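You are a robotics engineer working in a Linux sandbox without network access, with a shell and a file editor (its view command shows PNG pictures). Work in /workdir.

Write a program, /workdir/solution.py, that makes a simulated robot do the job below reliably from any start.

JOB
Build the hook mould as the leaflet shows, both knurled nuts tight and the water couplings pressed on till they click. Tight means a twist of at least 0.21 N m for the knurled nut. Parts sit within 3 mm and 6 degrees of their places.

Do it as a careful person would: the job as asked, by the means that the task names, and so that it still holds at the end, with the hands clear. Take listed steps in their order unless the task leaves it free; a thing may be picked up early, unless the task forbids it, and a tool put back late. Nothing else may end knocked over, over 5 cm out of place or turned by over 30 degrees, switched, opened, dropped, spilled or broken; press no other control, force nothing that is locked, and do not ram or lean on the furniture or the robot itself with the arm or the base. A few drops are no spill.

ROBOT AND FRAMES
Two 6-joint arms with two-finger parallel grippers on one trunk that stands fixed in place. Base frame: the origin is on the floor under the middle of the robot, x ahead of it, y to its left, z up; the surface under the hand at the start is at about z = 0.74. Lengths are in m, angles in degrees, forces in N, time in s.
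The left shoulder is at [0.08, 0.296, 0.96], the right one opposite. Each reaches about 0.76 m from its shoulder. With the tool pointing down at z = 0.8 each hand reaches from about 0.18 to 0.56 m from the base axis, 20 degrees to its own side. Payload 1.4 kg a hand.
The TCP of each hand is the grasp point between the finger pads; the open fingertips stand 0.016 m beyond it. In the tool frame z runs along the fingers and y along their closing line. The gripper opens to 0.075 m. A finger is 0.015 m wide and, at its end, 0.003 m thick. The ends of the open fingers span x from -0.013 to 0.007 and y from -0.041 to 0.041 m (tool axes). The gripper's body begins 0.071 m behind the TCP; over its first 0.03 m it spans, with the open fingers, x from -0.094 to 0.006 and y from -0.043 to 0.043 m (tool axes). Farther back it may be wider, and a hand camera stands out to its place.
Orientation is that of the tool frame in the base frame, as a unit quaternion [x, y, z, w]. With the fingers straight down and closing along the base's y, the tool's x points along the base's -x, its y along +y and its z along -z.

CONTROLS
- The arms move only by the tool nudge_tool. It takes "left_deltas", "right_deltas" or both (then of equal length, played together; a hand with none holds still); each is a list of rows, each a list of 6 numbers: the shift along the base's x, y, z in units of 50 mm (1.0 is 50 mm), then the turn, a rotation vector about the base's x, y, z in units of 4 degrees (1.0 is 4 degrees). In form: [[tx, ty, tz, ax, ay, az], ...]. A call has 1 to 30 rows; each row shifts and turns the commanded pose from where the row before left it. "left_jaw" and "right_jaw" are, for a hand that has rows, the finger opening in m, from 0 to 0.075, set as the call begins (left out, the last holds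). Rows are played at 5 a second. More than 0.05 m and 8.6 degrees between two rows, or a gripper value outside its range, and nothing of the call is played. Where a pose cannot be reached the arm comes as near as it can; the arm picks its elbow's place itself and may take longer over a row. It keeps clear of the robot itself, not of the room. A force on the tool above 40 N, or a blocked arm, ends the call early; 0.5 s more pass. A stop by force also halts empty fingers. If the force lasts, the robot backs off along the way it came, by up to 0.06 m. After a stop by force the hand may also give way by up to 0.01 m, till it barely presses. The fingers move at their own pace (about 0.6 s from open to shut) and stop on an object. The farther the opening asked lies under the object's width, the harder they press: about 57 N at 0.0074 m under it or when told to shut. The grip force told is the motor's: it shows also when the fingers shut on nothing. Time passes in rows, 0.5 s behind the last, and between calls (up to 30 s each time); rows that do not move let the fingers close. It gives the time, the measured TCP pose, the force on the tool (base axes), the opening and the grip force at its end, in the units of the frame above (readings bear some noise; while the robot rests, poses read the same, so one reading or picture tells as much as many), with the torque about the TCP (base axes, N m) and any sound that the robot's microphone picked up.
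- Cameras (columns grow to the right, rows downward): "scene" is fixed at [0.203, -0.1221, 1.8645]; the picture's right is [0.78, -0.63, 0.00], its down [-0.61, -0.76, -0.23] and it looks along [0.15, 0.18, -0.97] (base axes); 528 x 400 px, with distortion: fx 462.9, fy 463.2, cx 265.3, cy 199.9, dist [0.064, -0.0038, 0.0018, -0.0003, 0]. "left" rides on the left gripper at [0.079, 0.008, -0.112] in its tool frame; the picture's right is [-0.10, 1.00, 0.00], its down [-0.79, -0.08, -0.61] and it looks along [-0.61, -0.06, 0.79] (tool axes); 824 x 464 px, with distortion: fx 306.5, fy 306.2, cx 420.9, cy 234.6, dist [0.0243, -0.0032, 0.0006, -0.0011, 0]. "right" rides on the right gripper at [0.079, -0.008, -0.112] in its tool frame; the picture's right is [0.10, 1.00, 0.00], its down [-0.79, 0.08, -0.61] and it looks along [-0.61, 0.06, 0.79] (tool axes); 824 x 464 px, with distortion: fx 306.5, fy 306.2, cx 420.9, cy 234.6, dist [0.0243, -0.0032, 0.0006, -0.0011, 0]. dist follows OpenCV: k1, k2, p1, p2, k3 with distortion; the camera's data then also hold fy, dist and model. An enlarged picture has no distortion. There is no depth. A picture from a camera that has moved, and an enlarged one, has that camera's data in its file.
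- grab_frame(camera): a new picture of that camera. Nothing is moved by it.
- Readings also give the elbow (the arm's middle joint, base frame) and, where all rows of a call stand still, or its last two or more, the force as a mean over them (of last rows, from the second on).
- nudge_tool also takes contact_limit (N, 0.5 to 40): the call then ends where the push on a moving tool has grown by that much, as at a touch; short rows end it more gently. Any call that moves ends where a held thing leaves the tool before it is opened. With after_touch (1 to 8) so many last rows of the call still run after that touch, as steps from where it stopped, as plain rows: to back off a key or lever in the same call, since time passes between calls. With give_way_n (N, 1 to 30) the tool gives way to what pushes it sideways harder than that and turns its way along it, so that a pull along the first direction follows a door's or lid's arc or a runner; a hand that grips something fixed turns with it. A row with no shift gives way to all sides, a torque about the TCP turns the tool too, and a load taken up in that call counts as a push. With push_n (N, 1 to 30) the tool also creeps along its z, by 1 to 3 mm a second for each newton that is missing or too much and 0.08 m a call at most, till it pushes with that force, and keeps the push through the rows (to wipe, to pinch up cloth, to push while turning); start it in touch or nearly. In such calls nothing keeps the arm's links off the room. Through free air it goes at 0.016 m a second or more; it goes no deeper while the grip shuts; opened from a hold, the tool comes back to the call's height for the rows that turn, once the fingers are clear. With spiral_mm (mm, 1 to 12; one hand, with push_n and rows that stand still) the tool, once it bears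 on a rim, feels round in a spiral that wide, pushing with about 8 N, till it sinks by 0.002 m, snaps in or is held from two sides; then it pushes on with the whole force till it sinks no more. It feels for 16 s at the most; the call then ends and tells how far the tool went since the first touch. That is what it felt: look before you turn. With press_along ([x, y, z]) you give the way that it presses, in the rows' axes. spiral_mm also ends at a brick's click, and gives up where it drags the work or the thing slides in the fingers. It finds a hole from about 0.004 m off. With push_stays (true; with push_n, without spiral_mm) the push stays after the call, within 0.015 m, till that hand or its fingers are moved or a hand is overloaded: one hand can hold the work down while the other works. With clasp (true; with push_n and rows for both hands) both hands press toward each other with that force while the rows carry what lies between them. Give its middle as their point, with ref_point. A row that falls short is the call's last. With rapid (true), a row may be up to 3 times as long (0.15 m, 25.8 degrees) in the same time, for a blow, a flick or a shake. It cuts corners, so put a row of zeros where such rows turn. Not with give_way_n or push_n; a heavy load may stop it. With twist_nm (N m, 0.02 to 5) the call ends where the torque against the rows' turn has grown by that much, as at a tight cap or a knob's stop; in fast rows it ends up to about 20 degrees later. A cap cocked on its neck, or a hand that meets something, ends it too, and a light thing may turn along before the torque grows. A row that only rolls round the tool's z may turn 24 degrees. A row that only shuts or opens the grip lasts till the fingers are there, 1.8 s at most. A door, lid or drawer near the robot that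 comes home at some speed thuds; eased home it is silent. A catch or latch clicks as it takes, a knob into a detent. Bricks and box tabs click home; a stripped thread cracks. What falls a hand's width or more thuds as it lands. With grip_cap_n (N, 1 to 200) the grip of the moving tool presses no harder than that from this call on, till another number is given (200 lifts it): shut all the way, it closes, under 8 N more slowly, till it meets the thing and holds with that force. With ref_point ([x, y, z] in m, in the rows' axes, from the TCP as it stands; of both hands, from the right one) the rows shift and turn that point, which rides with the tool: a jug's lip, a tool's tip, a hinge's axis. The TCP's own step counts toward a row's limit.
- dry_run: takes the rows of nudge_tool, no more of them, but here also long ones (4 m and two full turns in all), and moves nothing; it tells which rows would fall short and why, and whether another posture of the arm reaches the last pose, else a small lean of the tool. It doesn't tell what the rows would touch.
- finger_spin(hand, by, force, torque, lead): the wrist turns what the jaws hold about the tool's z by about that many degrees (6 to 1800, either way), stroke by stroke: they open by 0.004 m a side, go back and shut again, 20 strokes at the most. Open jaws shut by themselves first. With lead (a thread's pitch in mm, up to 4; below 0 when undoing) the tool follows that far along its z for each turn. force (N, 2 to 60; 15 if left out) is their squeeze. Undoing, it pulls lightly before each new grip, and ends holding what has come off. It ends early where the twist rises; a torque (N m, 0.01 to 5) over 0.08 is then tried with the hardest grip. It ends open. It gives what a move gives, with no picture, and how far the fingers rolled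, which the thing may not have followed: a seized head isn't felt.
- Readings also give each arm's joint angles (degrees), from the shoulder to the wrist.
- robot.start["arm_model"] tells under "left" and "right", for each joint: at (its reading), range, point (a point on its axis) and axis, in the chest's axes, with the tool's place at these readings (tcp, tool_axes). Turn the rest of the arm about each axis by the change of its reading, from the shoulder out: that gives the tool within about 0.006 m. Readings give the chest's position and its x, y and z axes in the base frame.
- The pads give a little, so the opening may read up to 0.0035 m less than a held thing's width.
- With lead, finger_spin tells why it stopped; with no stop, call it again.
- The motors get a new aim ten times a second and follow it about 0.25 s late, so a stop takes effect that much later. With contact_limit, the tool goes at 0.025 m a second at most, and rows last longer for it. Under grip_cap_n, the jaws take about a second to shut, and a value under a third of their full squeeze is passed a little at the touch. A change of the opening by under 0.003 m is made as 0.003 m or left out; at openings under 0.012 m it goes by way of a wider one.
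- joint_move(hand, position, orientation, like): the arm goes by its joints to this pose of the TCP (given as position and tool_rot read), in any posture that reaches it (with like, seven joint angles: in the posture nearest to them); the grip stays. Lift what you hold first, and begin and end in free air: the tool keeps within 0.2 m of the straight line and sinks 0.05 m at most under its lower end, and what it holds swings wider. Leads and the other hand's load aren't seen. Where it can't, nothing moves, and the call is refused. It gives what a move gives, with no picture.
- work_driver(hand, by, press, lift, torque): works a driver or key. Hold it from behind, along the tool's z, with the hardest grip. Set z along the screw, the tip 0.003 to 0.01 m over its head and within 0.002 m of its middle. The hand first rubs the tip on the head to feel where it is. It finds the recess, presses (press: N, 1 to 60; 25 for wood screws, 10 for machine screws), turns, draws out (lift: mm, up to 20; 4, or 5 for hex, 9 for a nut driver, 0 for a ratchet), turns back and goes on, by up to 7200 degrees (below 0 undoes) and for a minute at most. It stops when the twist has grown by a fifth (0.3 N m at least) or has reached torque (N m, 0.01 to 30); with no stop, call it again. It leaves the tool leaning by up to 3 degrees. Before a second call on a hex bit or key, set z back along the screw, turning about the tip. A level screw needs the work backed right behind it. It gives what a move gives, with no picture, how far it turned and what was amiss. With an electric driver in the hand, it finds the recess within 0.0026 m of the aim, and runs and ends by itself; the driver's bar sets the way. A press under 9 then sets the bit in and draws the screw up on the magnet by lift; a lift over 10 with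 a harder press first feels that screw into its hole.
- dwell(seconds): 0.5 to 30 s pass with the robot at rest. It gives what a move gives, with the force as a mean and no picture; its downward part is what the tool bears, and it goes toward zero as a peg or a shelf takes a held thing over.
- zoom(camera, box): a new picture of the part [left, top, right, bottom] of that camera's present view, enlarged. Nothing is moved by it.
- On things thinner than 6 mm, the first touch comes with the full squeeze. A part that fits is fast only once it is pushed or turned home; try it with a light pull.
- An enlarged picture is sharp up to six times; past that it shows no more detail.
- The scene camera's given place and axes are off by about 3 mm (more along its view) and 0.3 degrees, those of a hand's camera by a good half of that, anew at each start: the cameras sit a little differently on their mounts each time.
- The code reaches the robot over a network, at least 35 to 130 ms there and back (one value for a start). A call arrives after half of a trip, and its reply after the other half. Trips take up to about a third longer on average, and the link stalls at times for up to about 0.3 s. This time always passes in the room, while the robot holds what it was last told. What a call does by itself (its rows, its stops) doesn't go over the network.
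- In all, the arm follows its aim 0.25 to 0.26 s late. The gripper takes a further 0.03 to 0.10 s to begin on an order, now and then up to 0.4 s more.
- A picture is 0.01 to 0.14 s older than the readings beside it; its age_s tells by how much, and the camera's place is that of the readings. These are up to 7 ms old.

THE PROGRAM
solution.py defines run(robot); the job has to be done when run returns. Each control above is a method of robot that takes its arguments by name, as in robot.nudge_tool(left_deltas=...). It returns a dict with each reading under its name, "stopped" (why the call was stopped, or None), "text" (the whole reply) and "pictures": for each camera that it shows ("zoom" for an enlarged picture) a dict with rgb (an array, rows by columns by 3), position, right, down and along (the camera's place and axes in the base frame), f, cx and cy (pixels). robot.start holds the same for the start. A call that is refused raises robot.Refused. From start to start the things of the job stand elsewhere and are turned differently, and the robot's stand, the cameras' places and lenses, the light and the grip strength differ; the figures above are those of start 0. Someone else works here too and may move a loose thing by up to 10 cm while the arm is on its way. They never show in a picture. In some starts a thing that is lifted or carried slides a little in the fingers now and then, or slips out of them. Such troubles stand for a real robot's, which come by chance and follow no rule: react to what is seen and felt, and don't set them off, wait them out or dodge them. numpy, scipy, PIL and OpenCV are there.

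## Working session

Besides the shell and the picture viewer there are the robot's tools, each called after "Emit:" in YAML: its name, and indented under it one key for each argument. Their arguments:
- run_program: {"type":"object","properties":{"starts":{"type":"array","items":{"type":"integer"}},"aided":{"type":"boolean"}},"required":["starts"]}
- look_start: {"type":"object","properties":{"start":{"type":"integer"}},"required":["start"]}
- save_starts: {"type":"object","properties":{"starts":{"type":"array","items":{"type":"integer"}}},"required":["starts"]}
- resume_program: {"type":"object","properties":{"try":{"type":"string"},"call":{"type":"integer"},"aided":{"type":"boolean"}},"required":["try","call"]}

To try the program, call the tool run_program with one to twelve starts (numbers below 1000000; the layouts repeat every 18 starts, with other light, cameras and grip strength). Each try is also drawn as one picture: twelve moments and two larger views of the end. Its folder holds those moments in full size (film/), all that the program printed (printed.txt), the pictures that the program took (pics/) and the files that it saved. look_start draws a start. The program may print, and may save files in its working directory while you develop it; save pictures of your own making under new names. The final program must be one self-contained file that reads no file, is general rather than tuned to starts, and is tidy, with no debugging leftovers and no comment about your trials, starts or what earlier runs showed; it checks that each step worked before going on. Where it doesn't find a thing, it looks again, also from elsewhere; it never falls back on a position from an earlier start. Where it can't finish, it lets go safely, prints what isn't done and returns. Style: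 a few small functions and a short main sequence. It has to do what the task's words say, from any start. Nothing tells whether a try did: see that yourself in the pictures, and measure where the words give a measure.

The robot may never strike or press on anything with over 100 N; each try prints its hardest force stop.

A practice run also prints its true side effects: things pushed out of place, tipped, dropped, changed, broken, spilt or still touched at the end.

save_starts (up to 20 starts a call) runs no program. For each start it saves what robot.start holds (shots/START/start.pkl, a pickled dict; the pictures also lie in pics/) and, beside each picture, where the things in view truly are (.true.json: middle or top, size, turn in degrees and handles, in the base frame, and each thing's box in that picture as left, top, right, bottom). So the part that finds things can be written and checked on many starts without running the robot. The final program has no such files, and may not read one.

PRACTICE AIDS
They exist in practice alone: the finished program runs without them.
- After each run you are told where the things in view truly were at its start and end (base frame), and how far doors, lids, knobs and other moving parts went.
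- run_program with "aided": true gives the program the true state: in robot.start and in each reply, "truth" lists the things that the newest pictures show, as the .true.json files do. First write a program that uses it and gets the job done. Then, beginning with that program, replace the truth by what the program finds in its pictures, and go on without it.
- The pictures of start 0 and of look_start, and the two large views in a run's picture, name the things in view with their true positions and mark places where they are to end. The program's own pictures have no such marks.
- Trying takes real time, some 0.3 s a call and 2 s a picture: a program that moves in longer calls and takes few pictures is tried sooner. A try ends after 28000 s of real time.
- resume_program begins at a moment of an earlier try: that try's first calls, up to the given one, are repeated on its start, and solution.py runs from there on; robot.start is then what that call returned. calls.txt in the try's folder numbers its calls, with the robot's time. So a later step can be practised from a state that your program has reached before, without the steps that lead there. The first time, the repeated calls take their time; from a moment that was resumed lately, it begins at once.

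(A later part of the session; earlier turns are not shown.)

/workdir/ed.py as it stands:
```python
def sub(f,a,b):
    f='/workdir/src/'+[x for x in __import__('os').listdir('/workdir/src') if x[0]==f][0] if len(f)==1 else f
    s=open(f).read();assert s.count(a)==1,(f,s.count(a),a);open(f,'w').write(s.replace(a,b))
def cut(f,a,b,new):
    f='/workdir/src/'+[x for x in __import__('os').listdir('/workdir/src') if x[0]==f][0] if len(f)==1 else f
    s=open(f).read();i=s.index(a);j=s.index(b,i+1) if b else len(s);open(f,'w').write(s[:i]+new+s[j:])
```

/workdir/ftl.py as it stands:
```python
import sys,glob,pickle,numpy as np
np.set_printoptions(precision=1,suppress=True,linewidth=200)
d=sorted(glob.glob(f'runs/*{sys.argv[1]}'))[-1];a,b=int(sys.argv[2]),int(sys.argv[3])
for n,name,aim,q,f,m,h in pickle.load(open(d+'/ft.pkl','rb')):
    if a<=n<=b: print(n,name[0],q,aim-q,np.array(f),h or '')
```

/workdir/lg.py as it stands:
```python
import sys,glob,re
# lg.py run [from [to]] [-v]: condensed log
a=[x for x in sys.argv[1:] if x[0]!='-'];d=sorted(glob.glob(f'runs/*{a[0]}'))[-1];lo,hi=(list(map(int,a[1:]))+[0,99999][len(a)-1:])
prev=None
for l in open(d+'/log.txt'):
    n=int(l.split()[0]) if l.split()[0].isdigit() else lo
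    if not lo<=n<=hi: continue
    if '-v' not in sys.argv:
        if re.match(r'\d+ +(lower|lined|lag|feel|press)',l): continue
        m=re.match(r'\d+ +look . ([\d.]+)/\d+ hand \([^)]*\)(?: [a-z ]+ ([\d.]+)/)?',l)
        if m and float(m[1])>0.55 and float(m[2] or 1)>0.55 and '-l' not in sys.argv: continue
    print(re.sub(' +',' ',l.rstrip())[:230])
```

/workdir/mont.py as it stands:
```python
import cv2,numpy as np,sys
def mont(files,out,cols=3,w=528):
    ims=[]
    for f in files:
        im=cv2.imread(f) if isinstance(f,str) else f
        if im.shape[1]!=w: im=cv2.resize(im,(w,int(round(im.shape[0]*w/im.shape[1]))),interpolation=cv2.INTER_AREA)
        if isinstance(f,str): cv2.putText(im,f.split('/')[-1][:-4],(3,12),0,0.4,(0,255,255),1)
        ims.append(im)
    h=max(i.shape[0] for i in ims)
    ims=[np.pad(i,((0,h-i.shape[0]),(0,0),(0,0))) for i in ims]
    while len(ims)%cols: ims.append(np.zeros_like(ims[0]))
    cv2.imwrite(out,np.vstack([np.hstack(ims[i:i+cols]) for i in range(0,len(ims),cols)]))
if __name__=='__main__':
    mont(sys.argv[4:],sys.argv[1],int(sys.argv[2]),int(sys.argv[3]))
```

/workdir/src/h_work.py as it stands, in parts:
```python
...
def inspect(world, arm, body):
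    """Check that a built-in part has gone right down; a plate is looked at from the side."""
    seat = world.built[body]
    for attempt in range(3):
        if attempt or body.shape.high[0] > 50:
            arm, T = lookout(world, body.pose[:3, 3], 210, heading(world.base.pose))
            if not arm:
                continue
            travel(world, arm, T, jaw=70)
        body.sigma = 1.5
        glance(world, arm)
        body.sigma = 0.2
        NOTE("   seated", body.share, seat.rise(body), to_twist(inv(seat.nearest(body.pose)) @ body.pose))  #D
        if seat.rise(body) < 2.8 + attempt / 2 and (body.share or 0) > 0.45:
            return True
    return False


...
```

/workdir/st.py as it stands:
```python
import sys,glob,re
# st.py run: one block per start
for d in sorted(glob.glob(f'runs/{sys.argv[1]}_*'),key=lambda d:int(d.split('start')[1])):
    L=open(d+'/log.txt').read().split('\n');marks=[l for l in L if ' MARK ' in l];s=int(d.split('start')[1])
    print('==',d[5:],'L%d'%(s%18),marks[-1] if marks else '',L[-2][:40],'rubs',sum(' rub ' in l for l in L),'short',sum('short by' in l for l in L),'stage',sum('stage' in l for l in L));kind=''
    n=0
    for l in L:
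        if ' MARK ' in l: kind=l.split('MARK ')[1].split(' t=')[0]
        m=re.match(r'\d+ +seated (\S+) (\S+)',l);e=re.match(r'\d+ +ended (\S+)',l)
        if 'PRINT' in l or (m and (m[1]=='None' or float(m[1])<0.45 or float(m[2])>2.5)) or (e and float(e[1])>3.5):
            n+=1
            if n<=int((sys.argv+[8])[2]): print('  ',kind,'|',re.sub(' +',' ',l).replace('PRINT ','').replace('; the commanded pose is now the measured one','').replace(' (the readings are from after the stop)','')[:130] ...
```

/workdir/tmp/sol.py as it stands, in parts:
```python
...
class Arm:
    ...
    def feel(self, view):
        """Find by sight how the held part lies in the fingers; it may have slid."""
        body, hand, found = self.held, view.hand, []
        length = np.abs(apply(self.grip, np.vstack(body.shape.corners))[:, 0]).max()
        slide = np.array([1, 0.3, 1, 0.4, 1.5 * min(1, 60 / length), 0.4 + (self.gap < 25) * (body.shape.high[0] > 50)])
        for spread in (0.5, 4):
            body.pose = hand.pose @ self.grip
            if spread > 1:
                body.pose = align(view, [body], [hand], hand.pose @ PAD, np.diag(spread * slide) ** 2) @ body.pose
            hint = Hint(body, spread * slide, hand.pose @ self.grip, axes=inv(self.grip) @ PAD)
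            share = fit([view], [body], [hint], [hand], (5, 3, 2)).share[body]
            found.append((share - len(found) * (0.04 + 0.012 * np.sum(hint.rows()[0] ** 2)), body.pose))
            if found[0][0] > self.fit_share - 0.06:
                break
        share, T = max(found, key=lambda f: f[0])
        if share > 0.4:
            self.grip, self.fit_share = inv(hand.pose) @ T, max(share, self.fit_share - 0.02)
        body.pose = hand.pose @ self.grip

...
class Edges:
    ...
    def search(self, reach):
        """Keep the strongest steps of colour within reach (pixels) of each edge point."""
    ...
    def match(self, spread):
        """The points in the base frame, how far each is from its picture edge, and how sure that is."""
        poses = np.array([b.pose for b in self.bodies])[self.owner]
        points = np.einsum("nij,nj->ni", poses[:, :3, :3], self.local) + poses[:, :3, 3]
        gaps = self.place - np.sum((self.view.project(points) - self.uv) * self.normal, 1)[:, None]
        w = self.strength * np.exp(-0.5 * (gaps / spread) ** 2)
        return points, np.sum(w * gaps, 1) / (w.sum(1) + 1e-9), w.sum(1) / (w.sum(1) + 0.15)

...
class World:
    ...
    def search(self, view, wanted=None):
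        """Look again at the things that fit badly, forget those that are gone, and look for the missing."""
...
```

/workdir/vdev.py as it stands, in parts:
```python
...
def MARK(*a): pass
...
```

```bash
cd /workdir; python st.py 047 12 | cut -c1-170
```

```text
== 047_start252 L0 1081 MARK coupling t=1753 cpu=155 1125 END cpu 157.93 rubs 21 short 0 stage 4
   spacer | 42 stopped in row 5 (left hand): the held thing left the tool
   ejector plate | 149 stopped in row 4 (left hand): the held thing left the tool
   ejector plate | 156 the ejector plate is not where it was
   insert | 425 seated 0.76 2.61 (-0.2 0.1 1.8 -1.7 -0.3 -0.2)
   nut | 615 ended 9.86
   nut | 646 ended 8.10
   coupling | 1125 The mould is built.
== 047_start253 L1 1379 MARK insert t=2537 cpu=472 1420 END cpu 479.96 rubs 28 short 0 stage 42
   ejector plate | 126 held up (-0.3 3.1 -0.7 2.7 -1.9 0.9) (-0.1 -1.4 2.3 -1.6 -0.1 0.0) 4.86 8.80
   ejector plate | 127 the fingers do not get round the ejector plate
   ejector plate | 136 held up (-0.4 -1.9 3.9 -1.5 0.0 0.2) (-0.2 2.2 -3.1 1.9 0.0 0.3) 5.99 4.52
   ejector plate | 137 the fingers do not get round the ejector plate
   ejector plate | 145 held up (0.3 -1.5 2.3 -1.8 0.1 0.2) (0.1 0.8 -2.5 0.6 -0.2 -0.2) 6.47 -11.86
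   ejector plate | 146 the fingers do not get round the ejector plate
   ejector plate | 151 the ejector plate is not where it was
   ejector plate | 155 stopped in row 13 (left hand): the arm was blocked
   ejector plate | 160 stopped in row 1 (left hand): the arm was blocked
   ejector plate | 165 the ejector plate is not where it was
   ejector plate | 175 stopped in row 1 (left hand): the arm was blocked
   ejector plate | 195 the fingers do not get round the ejector plate
== 047_start254 L2 1576 MARK cover plate t=2518 cpu=279 1629 END cpu 286.08 rubs 130 short 0 stage 7
   ejector plate | 151 stopped in row 4 (right hand): the held thing left the tool
   ejector plate | 212 ended 3.72
   spring | 295 held up (-0.3 4.9 2.3 -3.8 3.8 0.9) (-0.2 0.2 0.6 -0.5 -0.1 0.3) 2.69 9.30
   spring | 300 held up (0.1 5.7 2.5 -5.5 4.4 1.3) (-0.4 0.3 0.9 -1.2 0.6 0.3) 3.73 16.32
   spring | 305 held up (0.0 6.0 2.7 -5.3 5.5 1.5) (0.0 0.8 0.8 -1.4 1.1 0.4) 5.40 17.11
   pocket plate | 347 stopped in row 1 (left hand): the held thing left the tool
   pocket plate | 422 ended 3.92
   cover plate | 656 stopped in row 4 (right hand): the held thing left the tool
   cover plate | 708 ended 5.53
   cover plate | 713 seated 0.84 5.76 (-0.2 -0.0 3.4 0.1 1.1 -0.0)
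   cover plate | 715 seated 0.82 5.65 (-0.0 -0.0 3.5 0.3 1.0 -0.1)
   cover plate | 717 seated 0.82 5.57 (0.1 0.2 3.2 -0.1 1.1 -0.0)
== 047_start259 L7 1121 MARK coupling t=1798 cpu=159 1171 END cpu 162.53 rubs 10 short 0 stage 5
   insert | 391 the insert is no longer there
   cover plate | 536 the cover plate is not where it was
   nut | 609 ended 7.63
   nut | 649 ended 8.55
   coupling | 1105 stopped in row 4 (left hand): the force on the tool passed its limit at 40 N
   coupling | 1171 The mould is built.
== 047_start260 L8 1195 MARK coupling t=1914 cpu=159 1239 END cpu 164.88 rubs 48 short 0 stage 4
   insert | 366 stopped in row 3 (left hand): the held thing left the tool
   insert | 481 seated 0.76 4.08 (0.4 -0.3 3.4 -0.8 -1.1 0.2)
   runner bar | 521 ended 6.07
   nut | 636 ended 13.36
   nut | 660 ended 8.99
   nut | 701 ended 7.53
   ring | 1029 seated 0.74 6.69 (-0.2 0.1 1.6 -7.9 -4.9 -0.3)
   ring | 1031 seated 0.66 3.99 (-0.3 -0.1 -1.7 1.7 -12.7 0.2)
   ring | 1034 seated 0.69 3.87 (-0.3 -0.1 -1.6 0.5 -13.2 0.1)
   ring | 1034 the ring has not gone right down
   coupling | 1239 The mould is built.
== 047_start261 L9 1188 MARK coupling t=1858 cpu=166 1239 END cpu 171.99 rubs 34 short 0 stage 7
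   insert | 347 seated 0.54 5.48 (-0.6 0.3 3.0 1.0 6.8 1.0)
   nut | 664 ended 7.38
   nut | 708 ended 10.20
   coupling | 1239 The mould is built.
== 047_start262 L10 1149 MARK coupling t=1700 cpu=146 1188 END cpu 150.44 rubs 12 short 0 stage 6
   nut | 684 ended 7.97
   nut | 716 ended 8.68
   coupling | 1188 The mould is built.
== 047_start263 L11 1093 MARK coupling t=1724 cpu=159 1133 END cpu 163.20 rubs 11 short 0 stage 5
   insert | 476 seated 0.78 2.59 (0.1 0.3 2.0 -1.3 -0.1 0.3)
   nut | 597 ended 9.63
   nut | 632 ended 8.58
   coupling | 1133 The mould is built.
== 047_start264 L12 1089 MARK coupling t=1700 cpu=147 1129 END cpu 150.40 rubs 28 short 0 stage 5
   spring | 268 ended 3.90
   nut | 577 ended 7.39
   nut | 614 ended 9.42
   coupling | 1129 The mould is built.
== 047_start266 L14 1283 MARK coupling t=2189 cpu=188 1334 END cpu 195.16 rubs 32 short 0 stage 4
   insert | 344 the insert is no longer there
   runner bar | 532 stopped in row 1 (right hand): the held thing left the tool
   nut | 654 ended 7.58
   nut | 690 ended 8.24
   coupling | 1334 The mould is built.
== 047_start267 L15 1224 MARK coupling t=1851 cpu=199 1263 END cpu 204.00 rubs 14 short 0 stage 7
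   spacer | 83 the spacer is not where it was
   spring | 283 seated 0.73 2.63 (-0.0 0.1 1.8 5.6 0.5 -0.0)
   insert | 409 seated 0.72 3.87 (-0.0 -0.1 2.4 -1.9 2.3 0.5)
   insert | 411 seated 0.77 3.82 (-0.1 0.1 2.6 -0.5 3.4 -0.8)
   insert | 413 seated 0.75 3.62 (-0.2 0.2 2.4 -0.2 3.8 -0.4)
   cover plate | 549 the cover plate is not where it was
   cover plate | 561 the cover plate is no longer there
   cover plate | 587 the cover plate is not where it was
   nut | 694 ended 6.08
   nut | 729 ended 8.30
   coupling | 1263 The mould is built.
== 047_start268 L16 995 MARK coupling t=1556 cpu=148 1029 END cpu 152.49 rubs 10 short 0 stage 4
   ejector plate | 149 stopped in row 4 (right hand): the held thing left the tool
   spring | 237 the spring is not where it was
   pocket plate | 281 stopped in row 1 (left hand): the held thing left the tool
   nut | 574 ended 8.24
   nut | 604 ended 8.03
   coupling | 911 the coupling is not where it was
   coupling | 1029 The mould is built.
```

```bash
cd /workdir && python lg.py 047_start254 280 720 | grep -v " rub " | cut -c1-200 | head -90; cat sh.py
```

```text
295 PRINT held up (-0.3 4.9 2.3 -3.8 3.8 0.9) (-0.2 0.2 0.6 -0.5 -0.1 0.3) 2.69 9.30
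300 PRINT held up (0.1 5.7 2.5 -5.5 4.4 1.3) (-0.4 0.3 0.9 -1.2 0.6 0.3) 3.73 16.32
305 PRINT held up (0.0 6.0 2.7 -5.3 5.5 1.5) (0.0 0.8 0.8 -1.4 1.1 0.4) 5.40 17.11
324 ended 0.63
328 seated 0.80 1.24 (0.3 -0.2 1.2 0.4 0.1 -0.0)
328 MARK pocket plate t=471 cpu=55
328 PLAN left pocket plate (548.3 182.8) cost 5.06 w 56 tilt 0 to (394.1 106.7) stage 0>0 tilt 0
347 ! nudge_tool stopped in row 1 (left hand): the held thing left the tool; the commanded pose is now the measured one
347 PRINT stopped in row 1 (left hand): the held thing left the tool; the commanded pose is now the measured one
350 MARK pocket plate t=500 cpu=57
352 PLAN left pocket plate (548.2 187.2) cost 4.89 w 56 tilt 0 to (319.9 66.0) stage 0>0 tilt 0
374 MARK pocket plate t=531 cpu=60
374 PLAN right pocket plate (320.9 65.6) cost 0.97 w 56 tilt 10 to (478.5 -91.1) tilt 10
422 ended 3.92
427 seated 0.79 0.31 (-0.1 0.2 -0.1 -0.1 0.2 0.0)
427 MARK insert t=613 cpu=64
427 PLAN right insert (356.2 -383.9) cost 2.82 w 48 tilt 0 to (471.1 -159.8) tilt 0
464 ended 0.64
468 seated 0.81 1.22 (0.5 0.1 0.3 -1.1 -1.5 0.1)
468 MARK insert t=689 cpu=69
468 PLAN right insert (385.2 24.9) cost 3.17 w 48 tilt 10 to (481.7 -63.1) tilt 10
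483 astray 0.35 0.70 (-1.7 1.2 0.1 -0.1 0.3 0.2)
511 ended 0.61
515 seated 0.76 0.93 (-0.4 -0.0 0.6 0.2 0.8 0.3)
515 MARK insert t=744 cpu=73
515 PLAN right insert (283.2 -380.0) cost 4.31 w 48 tilt 0 to (475.8 -120.4) tilt 0
554 ended 0.26
558 seated 0.77 1.39 (0.2 -0.1 1.0 -0.1 1.1 0.1)
558 MARK insert t=796 cpu=78
558 PLAN left insert (356.2 221.5) cost 5.46 w 48 tilt 30 to (485.5 -22.6) tilt 30
561 astray 0.46 0.47 (-1.6 1.2 -0.3 -0.3 0.1 0.7)
561 astray 0.46 0.46 (-2.3 3.0 1.3 0.3 0.0 0.8)
563 astray 0.47 0.47 (-1.0 0.4 -1.1 -0.3 0.2 0.2)
563 astray 0.47 0.47 (-1.4 0.5 0.4 -0.0 0.0 0.1)
597 ended -1.51
601 seated 0.77 0.64 (0.3 -0.1 0.3 0.2 -1.0 0.3)
601 MARK runner bar t=858 cpu=84
601 PLAN right runner bar (382.5 -293.2) cost 3.29 w 48 tilt 20 to (478.7 -90.9) tilt 20
637 ended 2.42
641 look r 0.77/873 hand (-0.9 0.5 -0.0 -0.0 0.1 -0.1) runner bar 0.50/55 true(0.4 1.1 -0.1 1.0 41.5)
641 seated 0.50 2.41 (0.0 -0.1 2.0 0.0 3.5 -0.0)
641 MARK cover plate t=914 cpu=88
641 PLAN right cover plate (573.7 -385.7) cost 2.03 w 56.00 tilt 20 to (478.5 -91.1) tilt 20
656 ! nudge_tool stopped in row 4 (right hand): the held thing left the tool; the commanded pose is now the measured one
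656 PRINT stopped in row 4 (right hand): the held thing left the tool; the commanded pose is now the measured one
659 MARK cover plate t=935 cpu=89
661 PLAN right cover plate (576.7 -385.8) cost 2.28 w 56.00 tilt 20 to (478.5 -91.1) tilt 20
708 ended 5.53
713 seated 0.84 5.76 (-0.2 -0.0 3.4 0.1 1.1 -0.0)
715 seated 0.82 5.65 (-0.0 -0.0 3.5 0.3 1.0 -0.1)
717 seated 0.82 5.57 (0.1 0.2 3.2 -0.1 1.1 -0.0)
717 PRINT the cover plate has not gone right down
720 MARK cover plate t=1022 cpu=94
import sys,glob,pickle,cv2
from mont import mont
# sh.py run n1 n2 .. [-r raw] [-f full] : overlays of the looks nearest to these calls
a=[x for x in sys.argv[1:] if x[0]!='-'];d=sorted(glob.glob(f'runs/*{a[0]}'))[-1];V=pickle.load(open(d+'/views.pkl','rb'));ims=[]
for n in a[1:]:
    v=min(V,key=lambda v:abs(v['n']-int(n.rstrip('r'))))
    im=cv2.resize(cv2.imread(d+'/'+v['file']),None,fx=2,fy=2,interpolation=cv2.INTER_CUBIC) if n[-1]=='r' or '-r' in sys.argv else cv2.imread(f"{d}/ov/{v['n']:04d}.jpg")
    im=im if '-f' in sys.argv else im[120:680,440:1240].copy();cv2.putText(im,str(v['n']),(8,28),0,1,(0,255,255),2);ims.append(im)
mont(ims,'tmp/z.png',2 if len(ims)<5 else 3,750 if len(ims)<5 else 560)
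```

```bash
cd /workdir && python lg.py 047_start254 601 641 -v | cut -c1-170; python sh.py 047_start254 625 630 641 641r
```

```text
601 look l 0.71/820 hand (0.4 0.6 1.3 0.2 0.3 0.2) insert 0.77/136 true(-0.7 -0.4 0.1 0.6 -0.9)
601 seated 0.77 0.64 (0.3 -0.1 0.3 0.2 -1.0 0.3)
601 MARK runner bar t=858 cpu=84
601 PLAN right runner bar (382.5 -293.2) cost 3.29 w 48 tilt 20 to (478.7 -90.9) tilt 20
604 look r 0.69/349 hand (-1.2 0.1 0.2 0.1 -0.1 0.2) runner bar 0.74/76 true(0.9 -0.5 0.2 0.4 0.0)
606 look r 0.66/313 hand (-0.0 -0.1 0.4 0.1 0.1 0.0) runner bar 0.68/83 true(1.0 -0.5 0.2 0.1 0.0)
610 look r 0.59/301 hand (0.3 0.0 -0.3 -0.0 0.0 -0.1) runner bar 0.56/83 true(1.3 -0.3 0.2 -0.3 0.0)
614 feel 0.60 [np.float64(0.7)] (-0.0 0.1 -0.0 -0.0 -1.1 0.0)
614 look r 0.74/834 hand (0.7 -0.5 -0.4 0.1 0.2 0.1) runner bar 0.70/84 true(-0.7 -0.0 -0.1 -0.7 -0.7)
617 feel 0.70 [np.float64(0.59), np.float64(0.38)] (0.1 0.1 0.0 0.0 -0.6 -0.0)
617 look r 0.71/814 hand (-0.7 0.5 0.8 -0.0 0.1 -0.1) runner bar 0.59/82 true(-0.5 -0.3 0.4 -0.3 0.4) coupling:0.23
617 lined 16.50 (2.7 14.7)
621 feel 0.68 [np.float64(0.6), np.float64(0.61)] (-2.5 -0.1 3.9 2.0 -5.1 0.7)
621 look r 0.72/835 hand (-0.9 0.0 -0.1 0.1 -0.0 -0.1) runner bar 0.68/81 true(-1.2 -4.4 3.0 0.9 -3.3) coupling:0.16
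621 lined 8.50 (6.1 5.3)
627 feel 0.66 [np.float64(0.66)] (-0.0 0.0 -0.1 -0.0 -0.1 0.0)
627 look r 0.76/846 hand (-0.8 -0.3 0.3 0.1 -0.1 -0.1) runner bar 0.67/80 true(-1.3 -4.7 3.1 0.8 5.7)
627 lined 8.50 (1.4 8.0)
630 lower 5.50 (0.8 8.7)
631 lower 2.50 (0.9 4.7)
632 lower -0.50 (0.5 1.9)
633 lower -4 (0.6 1.5)
634 press 6.67 (1.1 0.7)
635 press 13.33 (0.6 -1.2)
636 lag (-0.8 5.9 3.1 1.0 2.1 -0.4) (26.5 52.2 63.6 57.5 -12.3 -62.1)
636 press 20.00 (0.5 -3.0)
637 ended 2.42
641 look r 0.77/873 hand (-0.9 0.5 -0.0 -0.0 0.1 -0.1) runner bar 0.50/55 true(0.4 1.1 -0.1 1.0 41.5)
641 seated 0.50 2.41 (0.0 -0.1 2.0 0.0 3.5 -0.0)
641 MARK cover plate t=914 cpu=88
641 PLAN right cover plate (573.7 -385.7) cost 2.03 w 56.00 tilt 20 to (478.5 -91.1) tilt 20
```

View /workdir/tmp/z.png

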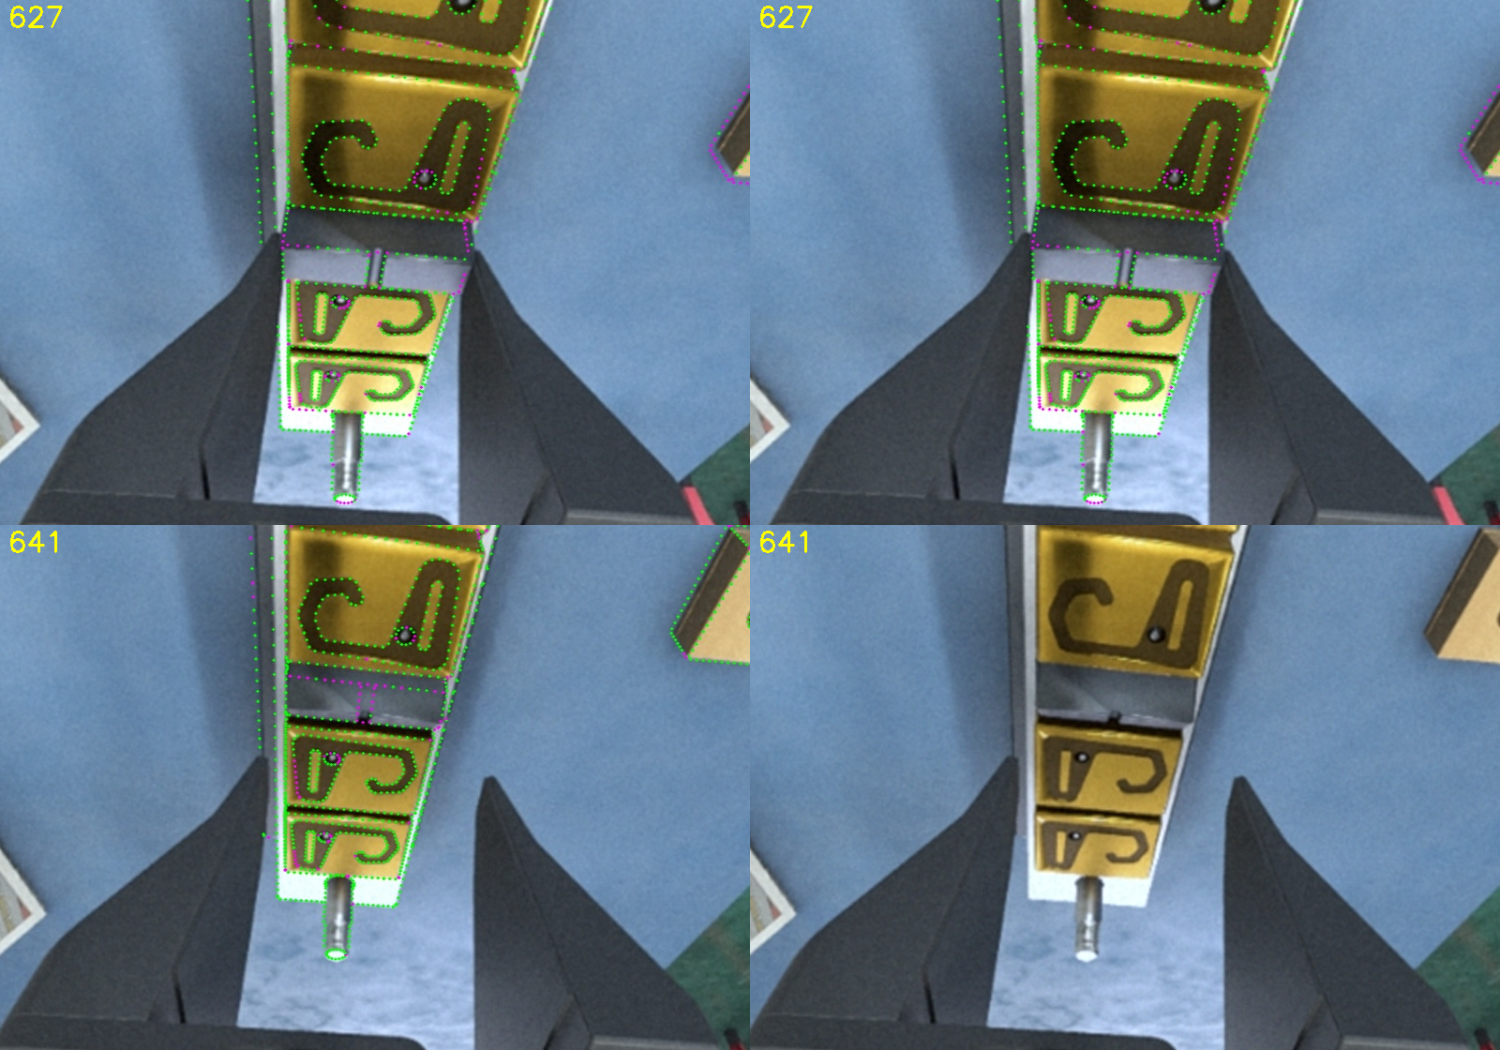

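```bash
cd /workdir && cat > t_stat3.py <<'E'
import glob,re,sys,collections,numpy as np
S=collections.defaultdict(list);W=[]
for d in sorted(sum((glob.glob(f'runs/{r}_*') for r in sys.argv[1:]),[])):
    L=open(d+'/log.txt').read().split('\n');kind='';prev=None
    for i,l in enumerate(L):
        if ' MARK ' in l: kind=l.split('MARK ')[1].split(' t=')[0]
        m=re.match(r'(\d+) +seated (\S+) (\S+)',l)
        if m:
            t=re.search(r'true\(([^)]*)\)',L[i-1]);t=np.array(t[1].split(),float) if t else None
            S[kind].append((0 if m[2]=='None' else float(m[2]),float(m[3]),d[5:8]+'_'+d[-3:],m[1],t))
        m=re.match(r'(\d+) +feel (\S+) \[np.float64\((\S+)\), np.float64\((\S+)\)\] (.*)',l)
        if m and float(m[4])>=float(m[3]):
            t=re.search(r'true\(([^)]*)\)',L[i+1]);p=[re.search(r'true\(([^)]*)\)',x) for x in L[max(i-4,0):i]];p=[x[1] for x in p if x]
            W.append((float(m[4])-float(m[3]),d[5:8]+'_'+d[-3:],m[1],kind,m[2],m[3],m[4],m[5],'true',t and t[1],'| before',p[-1] if p else ''))
for k,v in S.items():
    print(k,len(v),'shares',np.percentile([x[0] for x in v],[0,5,10,25,50]).round(2))
    for x in sorted(v,key=lambda x:x[0]):
        if x[0]<0.6 : print('     ',*x)
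for w in sorted(W,key=lambda w:w[0]): print('%.2f'%w[0],*w[1:])
E
python t_stat3.py 044 047 | cut -c1-190
```

```text
spacer 44 shares [0.73 0.75 0.76 0.8  0.82]
ejector plate 21 shares [0.71 0.72 0.73 0.73 0.75]
spring 45 shares [0.13 0.37 0.59 0.72 0.76]
      0.13 0.0 044_235 335 [ -3.1 -13.7   0.6   0.    0. ]
      0.31 0.0 044_235 339 [ -3.1 -13.7   0.6   0.    0. ]
      0.32 0.0 044_235 337 [ -3.1 -13.7   0.6   0.    0. ]
      0.57 0.16 044_244 285 [ 0.8  0.7  0.9  0.  -2.5]
      0.59 0.16 047_262 280 [ 0.7 -0.1  0.5  0.  -0.5]
pocket plate 21 shares [0.78 0.78 0.79 0.79 0.8 ]
insert 83 shares [0.54 0.72 0.73 0.76 0.77]
      0.54 5.48 047_261 347 [ 0.   0.6 -3.  -0.9 -7.1]
runner bar 19 shares [0.5  0.72 0.76 0.77 0.78]
      0.5 2.41 047_254 641 [ 0.4  1.1 -0.1  1.  41.5]
cover plate 63 shares [0.38 0.8  0.81 0.82 0.82]
      0.38 0.0 047_254 1620 [-1.1 -0.9  4.  -0.   2. ]
      0.45 0.0 047_254 819 [0. 0. 4. 0. 1.]
      0.45 0.0 047_254 1558 [-0.1 -1.   4.  -0.   1. ]
nut 36 shares [0.69 0.74 0.74 0.76 0.77]
bush 23 shares [0.45 0.46 0.51 0.54 0.63]
      0.45 3.44 044_251 985 [-0.   0.2 -0.   0.  -2.5]
      0.46 5.42 044_251 937 [-0.9  0.4 -0.2  0.  -1.7]
      0.51 5.53 044_251 939 [-0.9  0.4 -0.5  0.  -0.9]
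      0.51 3.16 044_251 987 [ 0.4  0.3 -0.2  0.  -0.7]
      0.53 1.34 044_237 1006 [ 0.4 -0.4 -0.1  0.   0.7]
      0.53 4.65 044_251 935 [-0.6  0.4  0.3  0.  -0.7]
      0.55 3.01 044_251 983 [ 0.8 -0.2 -0.2  0.   0.1]
      0.58 0.53 047_261 1014 [ 0.1 -0.5 -0.9  0.  -0.4]
      0.59 0.65 044_247 1020 [ 0.5  0.3 -0.7  0.  -0.4]
ring 25 shares [0.57 0.63 0.64 0.66 0.68]
      0.57 -0.32 047_267 1104 [ 1.3 -0.3  0.4  0.  -0.5]
coupling 34 shares [0.58 0.65 0.65 0.68 0.7 ]
      0.58 1.44 047_267 1261 None
0.00 044_235 225 spring 0.73 0.59 0.59 (2.0 -0.2 -3.7 -0.1 0.5 0.0) true -0.3 -1.7 -3.0 0.0 -0.0 | before 0.6 -2.6 0.6 0.0 0.0
0.00 044_235 360 spring 0.60 0.54 0.54 (2.9 -0.1 -5.5 0.3 6.3 -0.3) true 1.5 0.9 -1.7 0.0 -4.6 | before -2.9 0.0 0.6 0.0 0.0
0.00 044_237 1201 coupling 0.60 0.52 0.52 (0.0 0.1 -0.0 0.0 -0.4 -0.0) true None | before 
0.00 044_239 581 nut 0.80 0.71 0.71 (-0.3 -0.1 0.6 -0.0 0.4 -0.0) true 0.9 0.7 -1.3 0.0 0.7 | before 1.3 -3.8 0.0 0.0 0.0
0.00 047_252 227 spring 0.70 0.6 0.6 (0.2 -0.0 -0.3 -0.0 0.3 0.0) true 0.6 -0.3 -0.6 0.0 0.7 | before 0.1 -0.5 -0.4 0.0 0.3
0.00 047_252 1048 coupling 0.74 0.55 0.55 (-0.2 -0.1 0.2 -0.0 0.1 -0.0) true -0.2 2.0 1.1 0.0 0.2 | before -0.2 0.4 0.0 0.0 0.0
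0.00 047_260 1208 coupling 0.58 0.48 0.48 (0.0 0.0 0.1 0.0 -0.4 -0.0) true None | before 
0.00 047_267 253 spring 0.65 0.55 0.55 (2.1 0.1 -3.3 -0.1 -0.4 -0.0) true -0.1 -2.4 -3.3 0.0 -0.4 | before -0.3 0.2 0.4 0.0 0.6
0.00 047_268 252 spring 0.73 0.59 0.59 (-0.1 -0.0 -0.5 -0.0 0.5 0.0) true 0.7 0.7 0.2 0.0 -0.8 | before 0.6 1.2 0.6 0.0 0.0
0.01 044_240 214 spring 0.68 0.61 0.62 (1.5 0.2 -2.9 0.0 0.7 0.0) true 0.4 -2.6 -2.5 0.0 0.3 | before 1.4 0.2 0.6 0.0 0.0
0.01 044_240 258 spring 0.56 0.42 0.43 (-0.6 1.2 0.5 -1.4 -2.3 0.5) true -0.7 -3.1 1.7 0.0 -1.8 | before -1.1 -0.9 1.7 0.0 0.5
0.01 044_251 1210 coupling 0.64 0.52 0.53 (-0.8 0.3 1.1 -0.3 -0.7 0.1) true -0.2 1.5 1.4 0.0 0.6 | before -0.4 -1.0 0.1 0.0 0.0
0.01 047_254 621 runner bar 0.68 0.6 0.61 (-2.5 -0.1 3.9 2.0 -5.1 0.7) true -1.2 -4.4 3.0 0.9 -3.3 | before -0.5 -0.3 0.4 -0.3 0.4
0.01 047_267 677 nut 0.72 0.65 0.66 (-1.4 0.2 2.4 -0.6 -1.2 0.2) true 234.4 150.9 -99.1 0.0 -1.4 | before 233.6 153.0 -108.6 0.0 -0.5
0.01 047_267 1192 coupling 0.60 0.48 0.49 (-2.0 -0.4 3.7 0.2 0.2 0.3) true None | before 
0.02 044_235 1647 bush 0.65 0.57 0.59 (4.4 0.5 -7.9 0.6 2.5 0.4) true 1.7 -1.1 -3.2 0.0 3.5 | before 0.7 4.6 0.0 0.0 -1.0
0.02 047_267 1238 coupling 0.60 0.52 0.54 (-0.5 -0.3 0.8 0.5 4.3 -0.1) true None | before 
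0.04 047_259 502 runner bar 0.65 0.59 0.63 (-1.1 0.1 1.5 0.5 -4.6 -0.2) true -0.5 -2.1 0.9 -0.2 -2.4 | before -0.2 0.3 0.5 -0.0 0.4
0.06 044_239 1065 coupling 0.67 0.53 0.59 (1.2 -0.4 -1.4 -0.0 -8.4 0.4) true None | before 
0.07 044_251 43 spacer 0.77 0.62 0.69 (0.8 -0.1 3.4 0.6 -2.8 0.0) true 0.3 1.3 -1.6 0.2 0.2 | before -0.1 1.2 -0.9 0.4 0.3
0.09 047_253 495 spring 0.60 0.43 0.52 (-0.7 0.2 -1.3 0.0 6.1 -0.0) true 0.7 0.0 -1.6 0.0 -5.8 | before 1.3 2.3 0.6 0.0 0.0
0.12 047_266 41 spacer 0.75 0.59 0.71 (1.0 -0.1 2.5 -0.2 -4.1 0.0) true 0.3 0.5 -1.2 0.4 -0.1 | before -0.6 1.0 0.0 -0.7 0.0
0.15 047_266 301 pocket plate 0.66 0.52 0.67 (-0.3 -0.0 0.0 -0.3 -2.5 -0.1) true -0.6 -0.1 -1.2 -0.6 0.3 | before 1.1 -0.0 0.0 0.2 0.0
0.18 047_263 257 pocket plate 0.68 0.42 0.6 (1.8 -0.1 8.0 0.3 -0.8 -0.0) true 1.1 -2.4 -0.7 -0.7 0.3 | before 0.4 -0.4 0.0 -0.0 0.0
0.19 047_268 131 ejector plate 0.61 0.52 0.71 (1.8 -0.2 0.2 0.1 -1.6 -1.0) true 0.1 1.1 -0.2 -0.0 -0.1 | before -0.7 -0.7 1.5 0.6 3.0
0.21 047_253 380 ejector plate 0.60 0.49 0.7 (-1.0 0.1 -0.5 0.0 6.7 0.6) true 9.2 -10.4 16.1 0.8 1.8 | before -0.2 -4.2 10.5 -0.3 7.0
0.21 044_236 333 pocket plate 0.74 0.47 0.68 (1.3 -0.0 5.3 0.1 0.6 -0.1) true 0.2 0.3 -5.0 0.1 -0.7 | before 
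0.27 044_237 1103 coupling 0.60 0.34 0.61 (-1.0 2.1 1.5 -0.0 -0.6 -0.1) true None | before 
```

```bash
cd /workdir && python - <<'E'
from ed import *
sub('c','share - len(found) * (0.04 + 0.012','share - len(found) * (0.09 + 0.012')
sub('h','and (body.share or 0) > 0.45:\n            return True','and (body.share or 0) > (0.64 - attempt / 25 if TURNS[body.kind] else 0.45):\n            return True')
E
python lg.py 047_start253 110 385 -l | grep -v " rub " | cut -c1-190 | head -80
```

```text
110 astray 0.47 0.74 (0.5 3.6 1.0 -0.0 -0.5 -0.2)
110 look l 0.77/1334 hand (0.4 3.4 1.4 0.0 -0.4 -0.2) spacer 0.83/95 true(1.0 -0.6 -0.3 0.1 -0.8)
110 seated 0.83 0.71 (0.1 0.1 0.3 -0.4 -0.7 -0.1)
110 MARK ejector plate t=157 cpu=20
110 PLAN left ejector plate (522.9 18.1) cost 9.97 w 50 tilt 30 to (333.1 260.5) stage 0>0 tilt 30
112 astray 0.08 0.75 (-1.3 11.1 1.8 -1.5 -0.4 0.5)
112 look l 0.79/892 hand (-4.9 13.4 1.0 -1.0 -0.3 0.0) ejector plate 0.86/186 true(-0.1 -0.0 -0.5 0.1 0.0)
120 swinging (0.7 0.6 3.2)
122 look l 0.76/673 hand (0.2 -0.1 -1.7 0.3 0.1 0.0) ejector plate 0.76/173 true(0.3 0.9 -0.5 0.1 0.0)
126 PRINT held up (-0.3 3.1 -0.7 2.7 -1.9 0.9) (-0.1 -1.4 2.3 -1.6 -0.1 0.0) 4.86 8.80
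127 PRINT the fingers do not get round the ejector plate
130 MARK ejector plate t=182 cpu=22
130 PLAN left ejector plate (523.1 17.1) cost 10.96 w 50 tilt 48 to (352.7 175.0) stage 0>0 tilt 48
132 swinging (0.8 0.4 3.0)
134 astray 0.20 0.65 (10.8 -8.5 3.6 0.7 0.7 -1.3)
134 look l 0.74/994 hand (10.2 -8.3 3.5 0.7 0.7 -1.1) ejector plate 0.80/177 true(-0.8 -0.6 -0.5 -0.0 0.0)
136 PRINT held up (-0.4 -1.9 3.9 -1.5 0.0 0.2) (-0.2 2.2 -3.1 1.9 0.0 0.3) 5.99 4.52
137 PRINT the fingers do not get round the ejector plate
140 MARK ejector plate t=198 cpu=23
140 PLAN left ejector plate (523.2 17.7) cost 12.57 w 50 tilt 30 to (283.6 252.9) stage 0>0 tilt 30
142 astray 0.28 0.73 (7.6 -6.0 -5.1 1.4 0.5 0.6)
142 look l 0.77/792 hand (8.2 -5.8 -6.1 1.7 0.8 0.8) ejector plate 0.83/149 true(-0.4 -0.4 -0.5 -0.2 0.0)
145 PRINT held up (0.3 -1.5 2.3 -1.8 0.1 0.2) (0.1 0.8 -2.5 0.6 -0.2 -0.2) 6.47 -11.86
146 PRINT the fingers do not get round the ejector plate
149 MARK ejector plate t=213 cpu=24
149 PLAN left ejector plate (522.7 17.4) cost 11.84 w 50 tilt 48 to (324.6 -182.9) stage 0>0 tilt 48
151 astray 0.18 0.56 (4.5 -6.6 -4.5 0.3 0.3 0.6)
151 look l 0.58/988 hand (5.6 -5.0 -4.6 1.0 0.5 0.2) ejector plate 0.33/172 true(4.6 -0.7 -0.5 -1.2 0.0) ejector plate:0.33
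151 PRINT the ejector plate is not where it was
154 MARK ejector plate t=226 cpu=25
155 ! nudge_tool stopped in row 13 (left hand): the arm was blocked; the commanded pose is now the measured one
155 PRINT stopped in row 13 (left hand): the arm was blocked; the commanded pose is now the measured one
155 MARK ejector plate t=230 cpu=25
157 astray 0.19 0.67 (-6.4 0.8 6.9 1.0 -0.9 -1.2)
157 look l 0.76/1241 hand (-17.3 -4.3 3.6 0.6 -2.2 -1.4)
157 PLAN left ejector plate (527.5 16.4) cost 15.90 w 50 tilt 48 to (412.1 213.3) stage 0>0 tilt 48
159 swinging (-1.3 2.2 -2.7)
160 ! nudge_tool stopped in row 1 (left hand): the arm was blocked; the commanded pose is now the measured one
160 PRINT stopped in row 1 (left hand): the arm was blocked; the commanded pose is now the measured one
163 MARK ejector plate t=244 cpu=27
163 PLAN left ejector plate (527.5 16.4) cost 16.88 w 50 tilt 48 to (332.2 -168.6) stage 0>0 tilt 48
165 look l 0.56/936 hand (-1.2 -2.8 4.2 0.3 0.4 -0.4) ejector plate 0.44/180 true(-5.1 1.7 -0.4 3.1 -0.0) bush:0.21 ejector plate:0.44
165 PRINT the ejector plate is not where it was
168 MARK ejector plate t=252 cpu=28
170 swinging (-2.2 1.6 0.8)
172 astray 0.28 0.63 (2.4 2.6 0.4 -0.2 0.5 0.2)
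172 look l 0.76/1260 hand (2.1 2.6 1.3 -0.1 0.5 0.2)
172 PLAN left ejector plate (505.1 24.6) cost 15.31 w 50 tilt 30 to (411.0 -1.2) tilt 30
174 swinging (-1.4 1.1 -4.1)
175 ! nudge_tool stopped in row 1 (left hand): the arm was blocked; the commanded pose is now the measured one
175 PRINT stopped in row 1 (left hand): the arm was blocked; the commanded pose is now the measured one
178 MARK ejector plate t=267 cpu=29
178 PLAN left ejector plate (505.1 24.6) cost 17.31 w 50 tilt 30 to (411.0 -1.2) tilt 30
180 astray 0.44 0.70 (-6.1 2.2 -0.5 0.3 0.5 0.6)
180 look l 0.70/1011 hand (-6.0 -0.1 1.5 -0.1 -0.4 0.3) ejector plate 0.80/148 true(-0.1 1.5 -0.5 -0.1 0.0) bush:0.19
188 astray 0.35 0.59 (1.5 -1.1 -0.8 0.4 0.5 0.0)
188 look l 0.73/1005 hand (1.9 -0.2 -1.0 0.6 0.3 0.0) ejector plate 0.81/194 true(-1.2 0.5 -0.5 0.2 0.0) bush:0.33
195 PRINT the fingers do not get round the ejector plate
198 MARK ejector plate t=287 cpu=31
198 PLAN left ejector plate (504.2 28.7) cost 18.91 w 50 tilt 30 to (411.0 -1.2) tilt 30
200 astray 0.09 0.13 (-4.9 3.1 -7.0 1.7 1.4 0.3)
200 astray 0.09 0.24 (41.8 -10.6 -24.3 0.2 0.0 -0.7)
200 look l 0.14/1023 hand (0.5 -0.8 0.4 0.1 0.1 -0.0) ejector plate 0.12/154 true(-1.2 0.5 -0.5 0.2 0.0) base:0.10 spacer:0.10 spacer:0.04 cover plate:0.12 runner bar:0.10 nut:0.14 ring:0.39
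200 PRINT the ejector plate is not where it was
203 MARK ejector plate t=297 cpu=33
206 look r 0.69/563 hand (-0.8 -0.9 0.9 0.1 -0.1 0.2)
206 PLAN left ejector plate (503.3 29.3) cost 20.73 w 50 tilt 30 to (411.0 -1.2) tilt 30
209 astray 0.29 0.68 (-0.7 4.1 0.2 -0.3 0.6 -0.3)
209 look l 0.72/634 hand (-1.6 3.4 -0.7 -0.9 0.3 0.2) ejector plate 0.83/181 true(-1.3 2.0 -0.5 0.1 0.0) bush:0.26
210 PRINT held up (-0.7 2.7 -3.3 1.4 -0.3 0.0) (-0.6 0.3 1.0 -0.6 -0.3 -0.0) 2.46 2.60
212 look l 0.68/581 hand (-0.2 1.5 -0.9 0.0 -0.2 0.0) ejector plate 0.79/189 true(-1.3 1.3 -0.5 0.3 0.0) bush:0.23
216 look l 0.65/522 hand (-0.1 -0.1 0.4 0.1 -0.1 -0.0) ejector plate 0.77/196 true(-1.8 1.0 -0.5 0.7 0.0) bush:0.14
223 swinging (-2.3 1.9 -2.2)
225 look l 0.65/484 hand (0.0 -2.3 1.7 0.4 0.2 -0.1) ejector plate 0.77/197 true(-1.6 1.4 -1.2 0.1 -0.2) spacer:0.27 bush:0.21
228 look l 0.63/513 hand (1.5 1.2 -0.6 -0.2 0.1 -0.2) ejector plate 0.76/190 true(-7.1 6.2 -1.6 0.8 -0.2) insert:0.29 bush:0.22
231 look l 0.55/521 hand (-0.3 0.2 -0.3 -0.0 -0.1 0.1) ejector plate 0.72/189 true(-7.7 6.7 -0.6 0.9 0.8) base:0.14 insert:0.22 bush:0.16
242 ended 30.99
247 look l 0.65/508 hand (0.0 1.1 -0.8 -0.2 0.0 -0.0) ejector plate 0.77/193 true(-9.6 4.5 -2.6 -0.2 0.1) insert:0.38 bush:0.27
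255 look l 0.43/535 hand (0.7 -0.4 0.6 0.1 0.0 -0.1) ejector plate 0.68/190 true(-9.9 5.6 -1.6 0.0 -0.2) base:0.18 insert:0.23 bush:0.24 cover plate:0.37
261 ended 31.64
```

```bash
cd /workdir && python ftl.py 047_start253 104 160 | cut -c1-150; sed -n 150,160p runs/047_start253/calls.txt | cut -c1-250; python mont.py tmp/m.png 2 800 runs/047_start253/film/{02,03,04,05}*.png
```

```text
104 l [-26.1  53.   72.2  50.6  -2.5 -17.5] [-0.   1.2 -0.2 -3.2 -1.1  0.1] [-0.5 -0.5  5.4] spacer
105 l [-26.2  53.5  71.5  51.1  -2.7 -17.7] [ 0.1  1.3  0.8 -4.1 -1.   0.2] [-5.3  1.   5.9] spacer
106 l [-26.5  53.2  71.9  51.   -2.5 -17.7] [ 0.1  0.1 -0.  -0.2  0.2  0.2] [ 4.5 -1.7 -1.2] spacer
107 l [-26.4  53.5  71.4  51.5  -2.6 -17.7] [-0.1 -0.3  0.5 -0.5  0.1  0.1] [-0.6  0.3 -0.4] spacer
108 l [-26.4  53.5  71.3  51.6  -2.6 -17.7] [-0.  -0.3  0.6 -0.5  0.1  0.1] [-1.   1.1 -0.3] 
109 l [-26.3  50.4  67.5  59.   -2.6 -17.8] [-0.1 -0.4 -0.5  0.3  0.   0.1] [ 0.6  0.5 -1.2] 
111 l [ -17.3   71.7   38.7   62.7   29.6 -108.9] [-0.2  1.1  0.4  0.1  0.1 -0.5] [-4.9  1.6  0.6] 
113 l [ -17.7   82.2   29.1   62.8   29.5 -109.7] [ 0.  -0.5  2.4 -1.7  0.2 -0.3] [ 4.7 -0.8 -0.9] 
114 l [ -17.3   80.4   33.7   59.6   29.7 -109.8] [-0.1 -0.1 -0.2 -0.3  0.1 -0.1] [-5.7  1.5  1.2] 
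115 l [ -17.4   83.    28.1   63.5   29.7 -109.6] [-0.2 -2.5  2.8 -2.8  0.  -0. ] [-1.7  0.  -0.2] 
116 l [ -17.6   78.4   33.8   58.2   29.6 -109.7] [-0.  -0.2  0.2 -0.1 -0.   0.1] [-6.   1.2  0.6] 
117 l [ -17.5   81.    29.9   61.5   29.6 -109.6] [-0.1 -0.5  1.4 -0.6 -0.1  0.2] [ 3.1 -1.  -0.2] 
118 l [ -17.4   82.    29.9   62.3   29.7 -109.5] [-0.1 -1.8  2.3 -1.8 -0.2  0.1] [-0.6  0.1 -1.1] 
119 l [ -17.5   80.8   30.4   61.4   29.4 -109.5] [-0.1 -1.9  3.  -2.3 -0.   0.1] [-4.   1.2  1.2] 
121 l [ -17.5   80.3   31.1   60.7   29.5 -109.5] [-0.1 -1.4  2.3 -1.6 -0.1  0. ] [-0.1 -0.7 -0.7] 
123 l [ -17.6   82.7   29.7   59.5   29.8 -109.5] [-0.1 -0.2  1.7 -1.  -0.3 -0.1] [1.9 2.  4.5] 
124 l [ -17.6   81.9   30.8   58.    30.  -109.6] [-0.1  1.5  0.2  1.  -0.6  0. ] [4.8 1.3 2.4] 
125 l [ -17.6   83.3   28.5   59.9   30.  -109.9] [-0.1  2.   0.7  1.2 -0.9  0.4] [-3.   1.6  5.1] 
126 l [ -17.5   82.6   30.4   58.5   30.6 -110.1] [-0.3  3.1 -0.7  2.7 -1.9  0.9] [0.3 1.  5.2] 
127 l [ -17.4   81.4   32.4   57.1   31.3 -110.1] [-0.2 -0.1  0.3 -0.2 -0.8  0. ] [ 5.  -1.2 -1.5] 
128 l [ -17.2   81.2   32.8   56.9   31.4 -110. ] [-0.2  0.2 -0.5  0.2 -0.1 -0.1] [-2.1  0.   0.2] 
129 l [ -17.2   81.9   30.9   57.8   31.3 -110.1] [-0.2 -0.6  1.5 -0.7 -0.  -0. ] [ 3.5 -0.8 -0.3] 
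130 l [ -17.    79.9   28.5   62.3   31.3 -110. ] [-0.2 -0.8  1.3 -0.5  0.  -0.1] [ 3.7 -2.  -2.5] 
131 l [-20.3  70.   37.4  51.6  44.4  60.5] [-0.2  3.  -3.   2.8  0.1  0.4] [-7.   2.7  1.8] 
133 l [-20.3  70.8  37.6  52.6  44.5  60.6] [-0.2  2.2 -3.1  1.9  0.   0.3] [-6.1  1.5  0.5] 
135 l [-20.4  80.1  28.5  53.3  44.6  61. ] [-0.3 -0.5  0.4 -0.5  0.2  0.2] [ 2.8 -0.3 -0.2] 
136 l [-20.5  78.8  28.5  51.9  44.9  60.9] [-0.4 -1.9  3.9 -1.5  0.   0.2] [0.1 0.2 0.5] 
137 l [-20.4  81.5  25.7  54.1  44.9  60.8] [-0.2 -0.5  0.3 -0.3  0.   0.4] [-2.6  1.   1.1] 
138 l [-20.4  83.8  22.9  56.4  44.8  60.8] [-0.  -2.2  3.1 -2.3  0.1  0. ] [ 3.7 -1.4 -1.3] 
139 l [-20.4  81.7  24.6  53.9  44.8  60.8] [-0.  -0.1  1.4  0.2  0.1 -0. ] [ 0.3 -0.7  0. ] 
140 l [-20.4  76.7  29.6  54.1  44.9  60.6] [ 0.  -0.5 -0.5 -0.1 -0.1  0.2] [-5.4  1.9 -0.6] 
141 l [ -17.8   75.    33.9   62.5   29.7 -109.7] [ 0.1  0.8 -2.5  0.6 -0.2 -0.2] [-4.7  1.2 -1. ] 
143 l [ -17.9   80.6   29.4   61.4   29.3 -110.2] [ 0.4  1.  -1.   0.7  0.1  0.4] [ 1.3 -1.  -0.7] 
144 l [ -17.5   79.5   33.2   59.8   29.4 -109.8] [ 0.3  2.3 -3.3  2.5  0.2  0.6] [-3.7  0.8  0.6] 
145 l [ -17.5   84.7   25.3   65.8   29.7 -109.3] [ 0.3 -1.5  2.3 -1.8  0.1  0.2] [-3.7  0.7  1.1] 
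146 l [ -17.5   85.9   23.    67.5   29.4 -109.5] [ 0.1 -0.5  3.  -1.1  0.1  0.1] [ 3.  -1.1  0.2] 
147 l [ -17.5   85.6   23.7   66.5   29.6 -109.3] [-0.   0.3  2.3  1.1 -0.2 -0.2] [ 2.5 -1.2  0.9] 
148 l [ -17.2   88.    18.8   66.3   29.5 -109.2] [-0.3 -2.1  7.2  1.2 -0.1 -0.3] [ 6.3 -2.6  3.2] 
149 l [ -17.    82.6   24.9   65.4   29.2 -109. ] [-0.2 -2.9  4.2 -2.   0.2 -0.2] [ 0.2  0.3 -1.8] 
150 l [-20.5  74.6  29.4  58.9  44.1  61.1] [ 0.1  1.1 -0.8 -1.   0.5 -0.1] [-5.1  1.  -0.3] 
152 l [-20.7  77.7  23.2  63.7  43.9  61.3] [ 0.1 -3.1  6.2 -4.8  0.2 -0.2] [ 3.2 -0.6 -1.3] 
153 l [-20.6  74.4  26.   61.   43.9  61.3] [ 0.1  0.2  3.4 -2.1  0.1 -0.3] [-2.4  0.5  0. ] 
154 l [-20.8  70.4  25.1  63.6  43.6  61.5] [ 0.2 -1.3  5.1 -3.5  0.2 -0.2] [-4.6  1.  -0.8] 
156 l [-32.   51.5  60.4  51.7  -4.1 -12.6] [-0.1 -0.   1.  -0.1  0.1 -0.4] [-4.5  2.9 -1.2] 
158 l [-21.   82.7  17.1  62.2  45.7  61.2] [ 0.1 -8.3 15.  -8.  -1.1  0.7] [-1.2  0.5 -0.2] 
150 220.5 s nudge_tool
151 220.6 s grab_frame
152 222.3 s nudge_tool
153 223.9 s nudge_tool
154 225.7 s nudge_tool
155 229.5 s nudge_tool
156 231.8 s nudge_tool
157 231.9 s grab_frame
158 236.8 s nudge_tool
159 236.9 s grab_frame
160 238.2 s nudge_tool
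```

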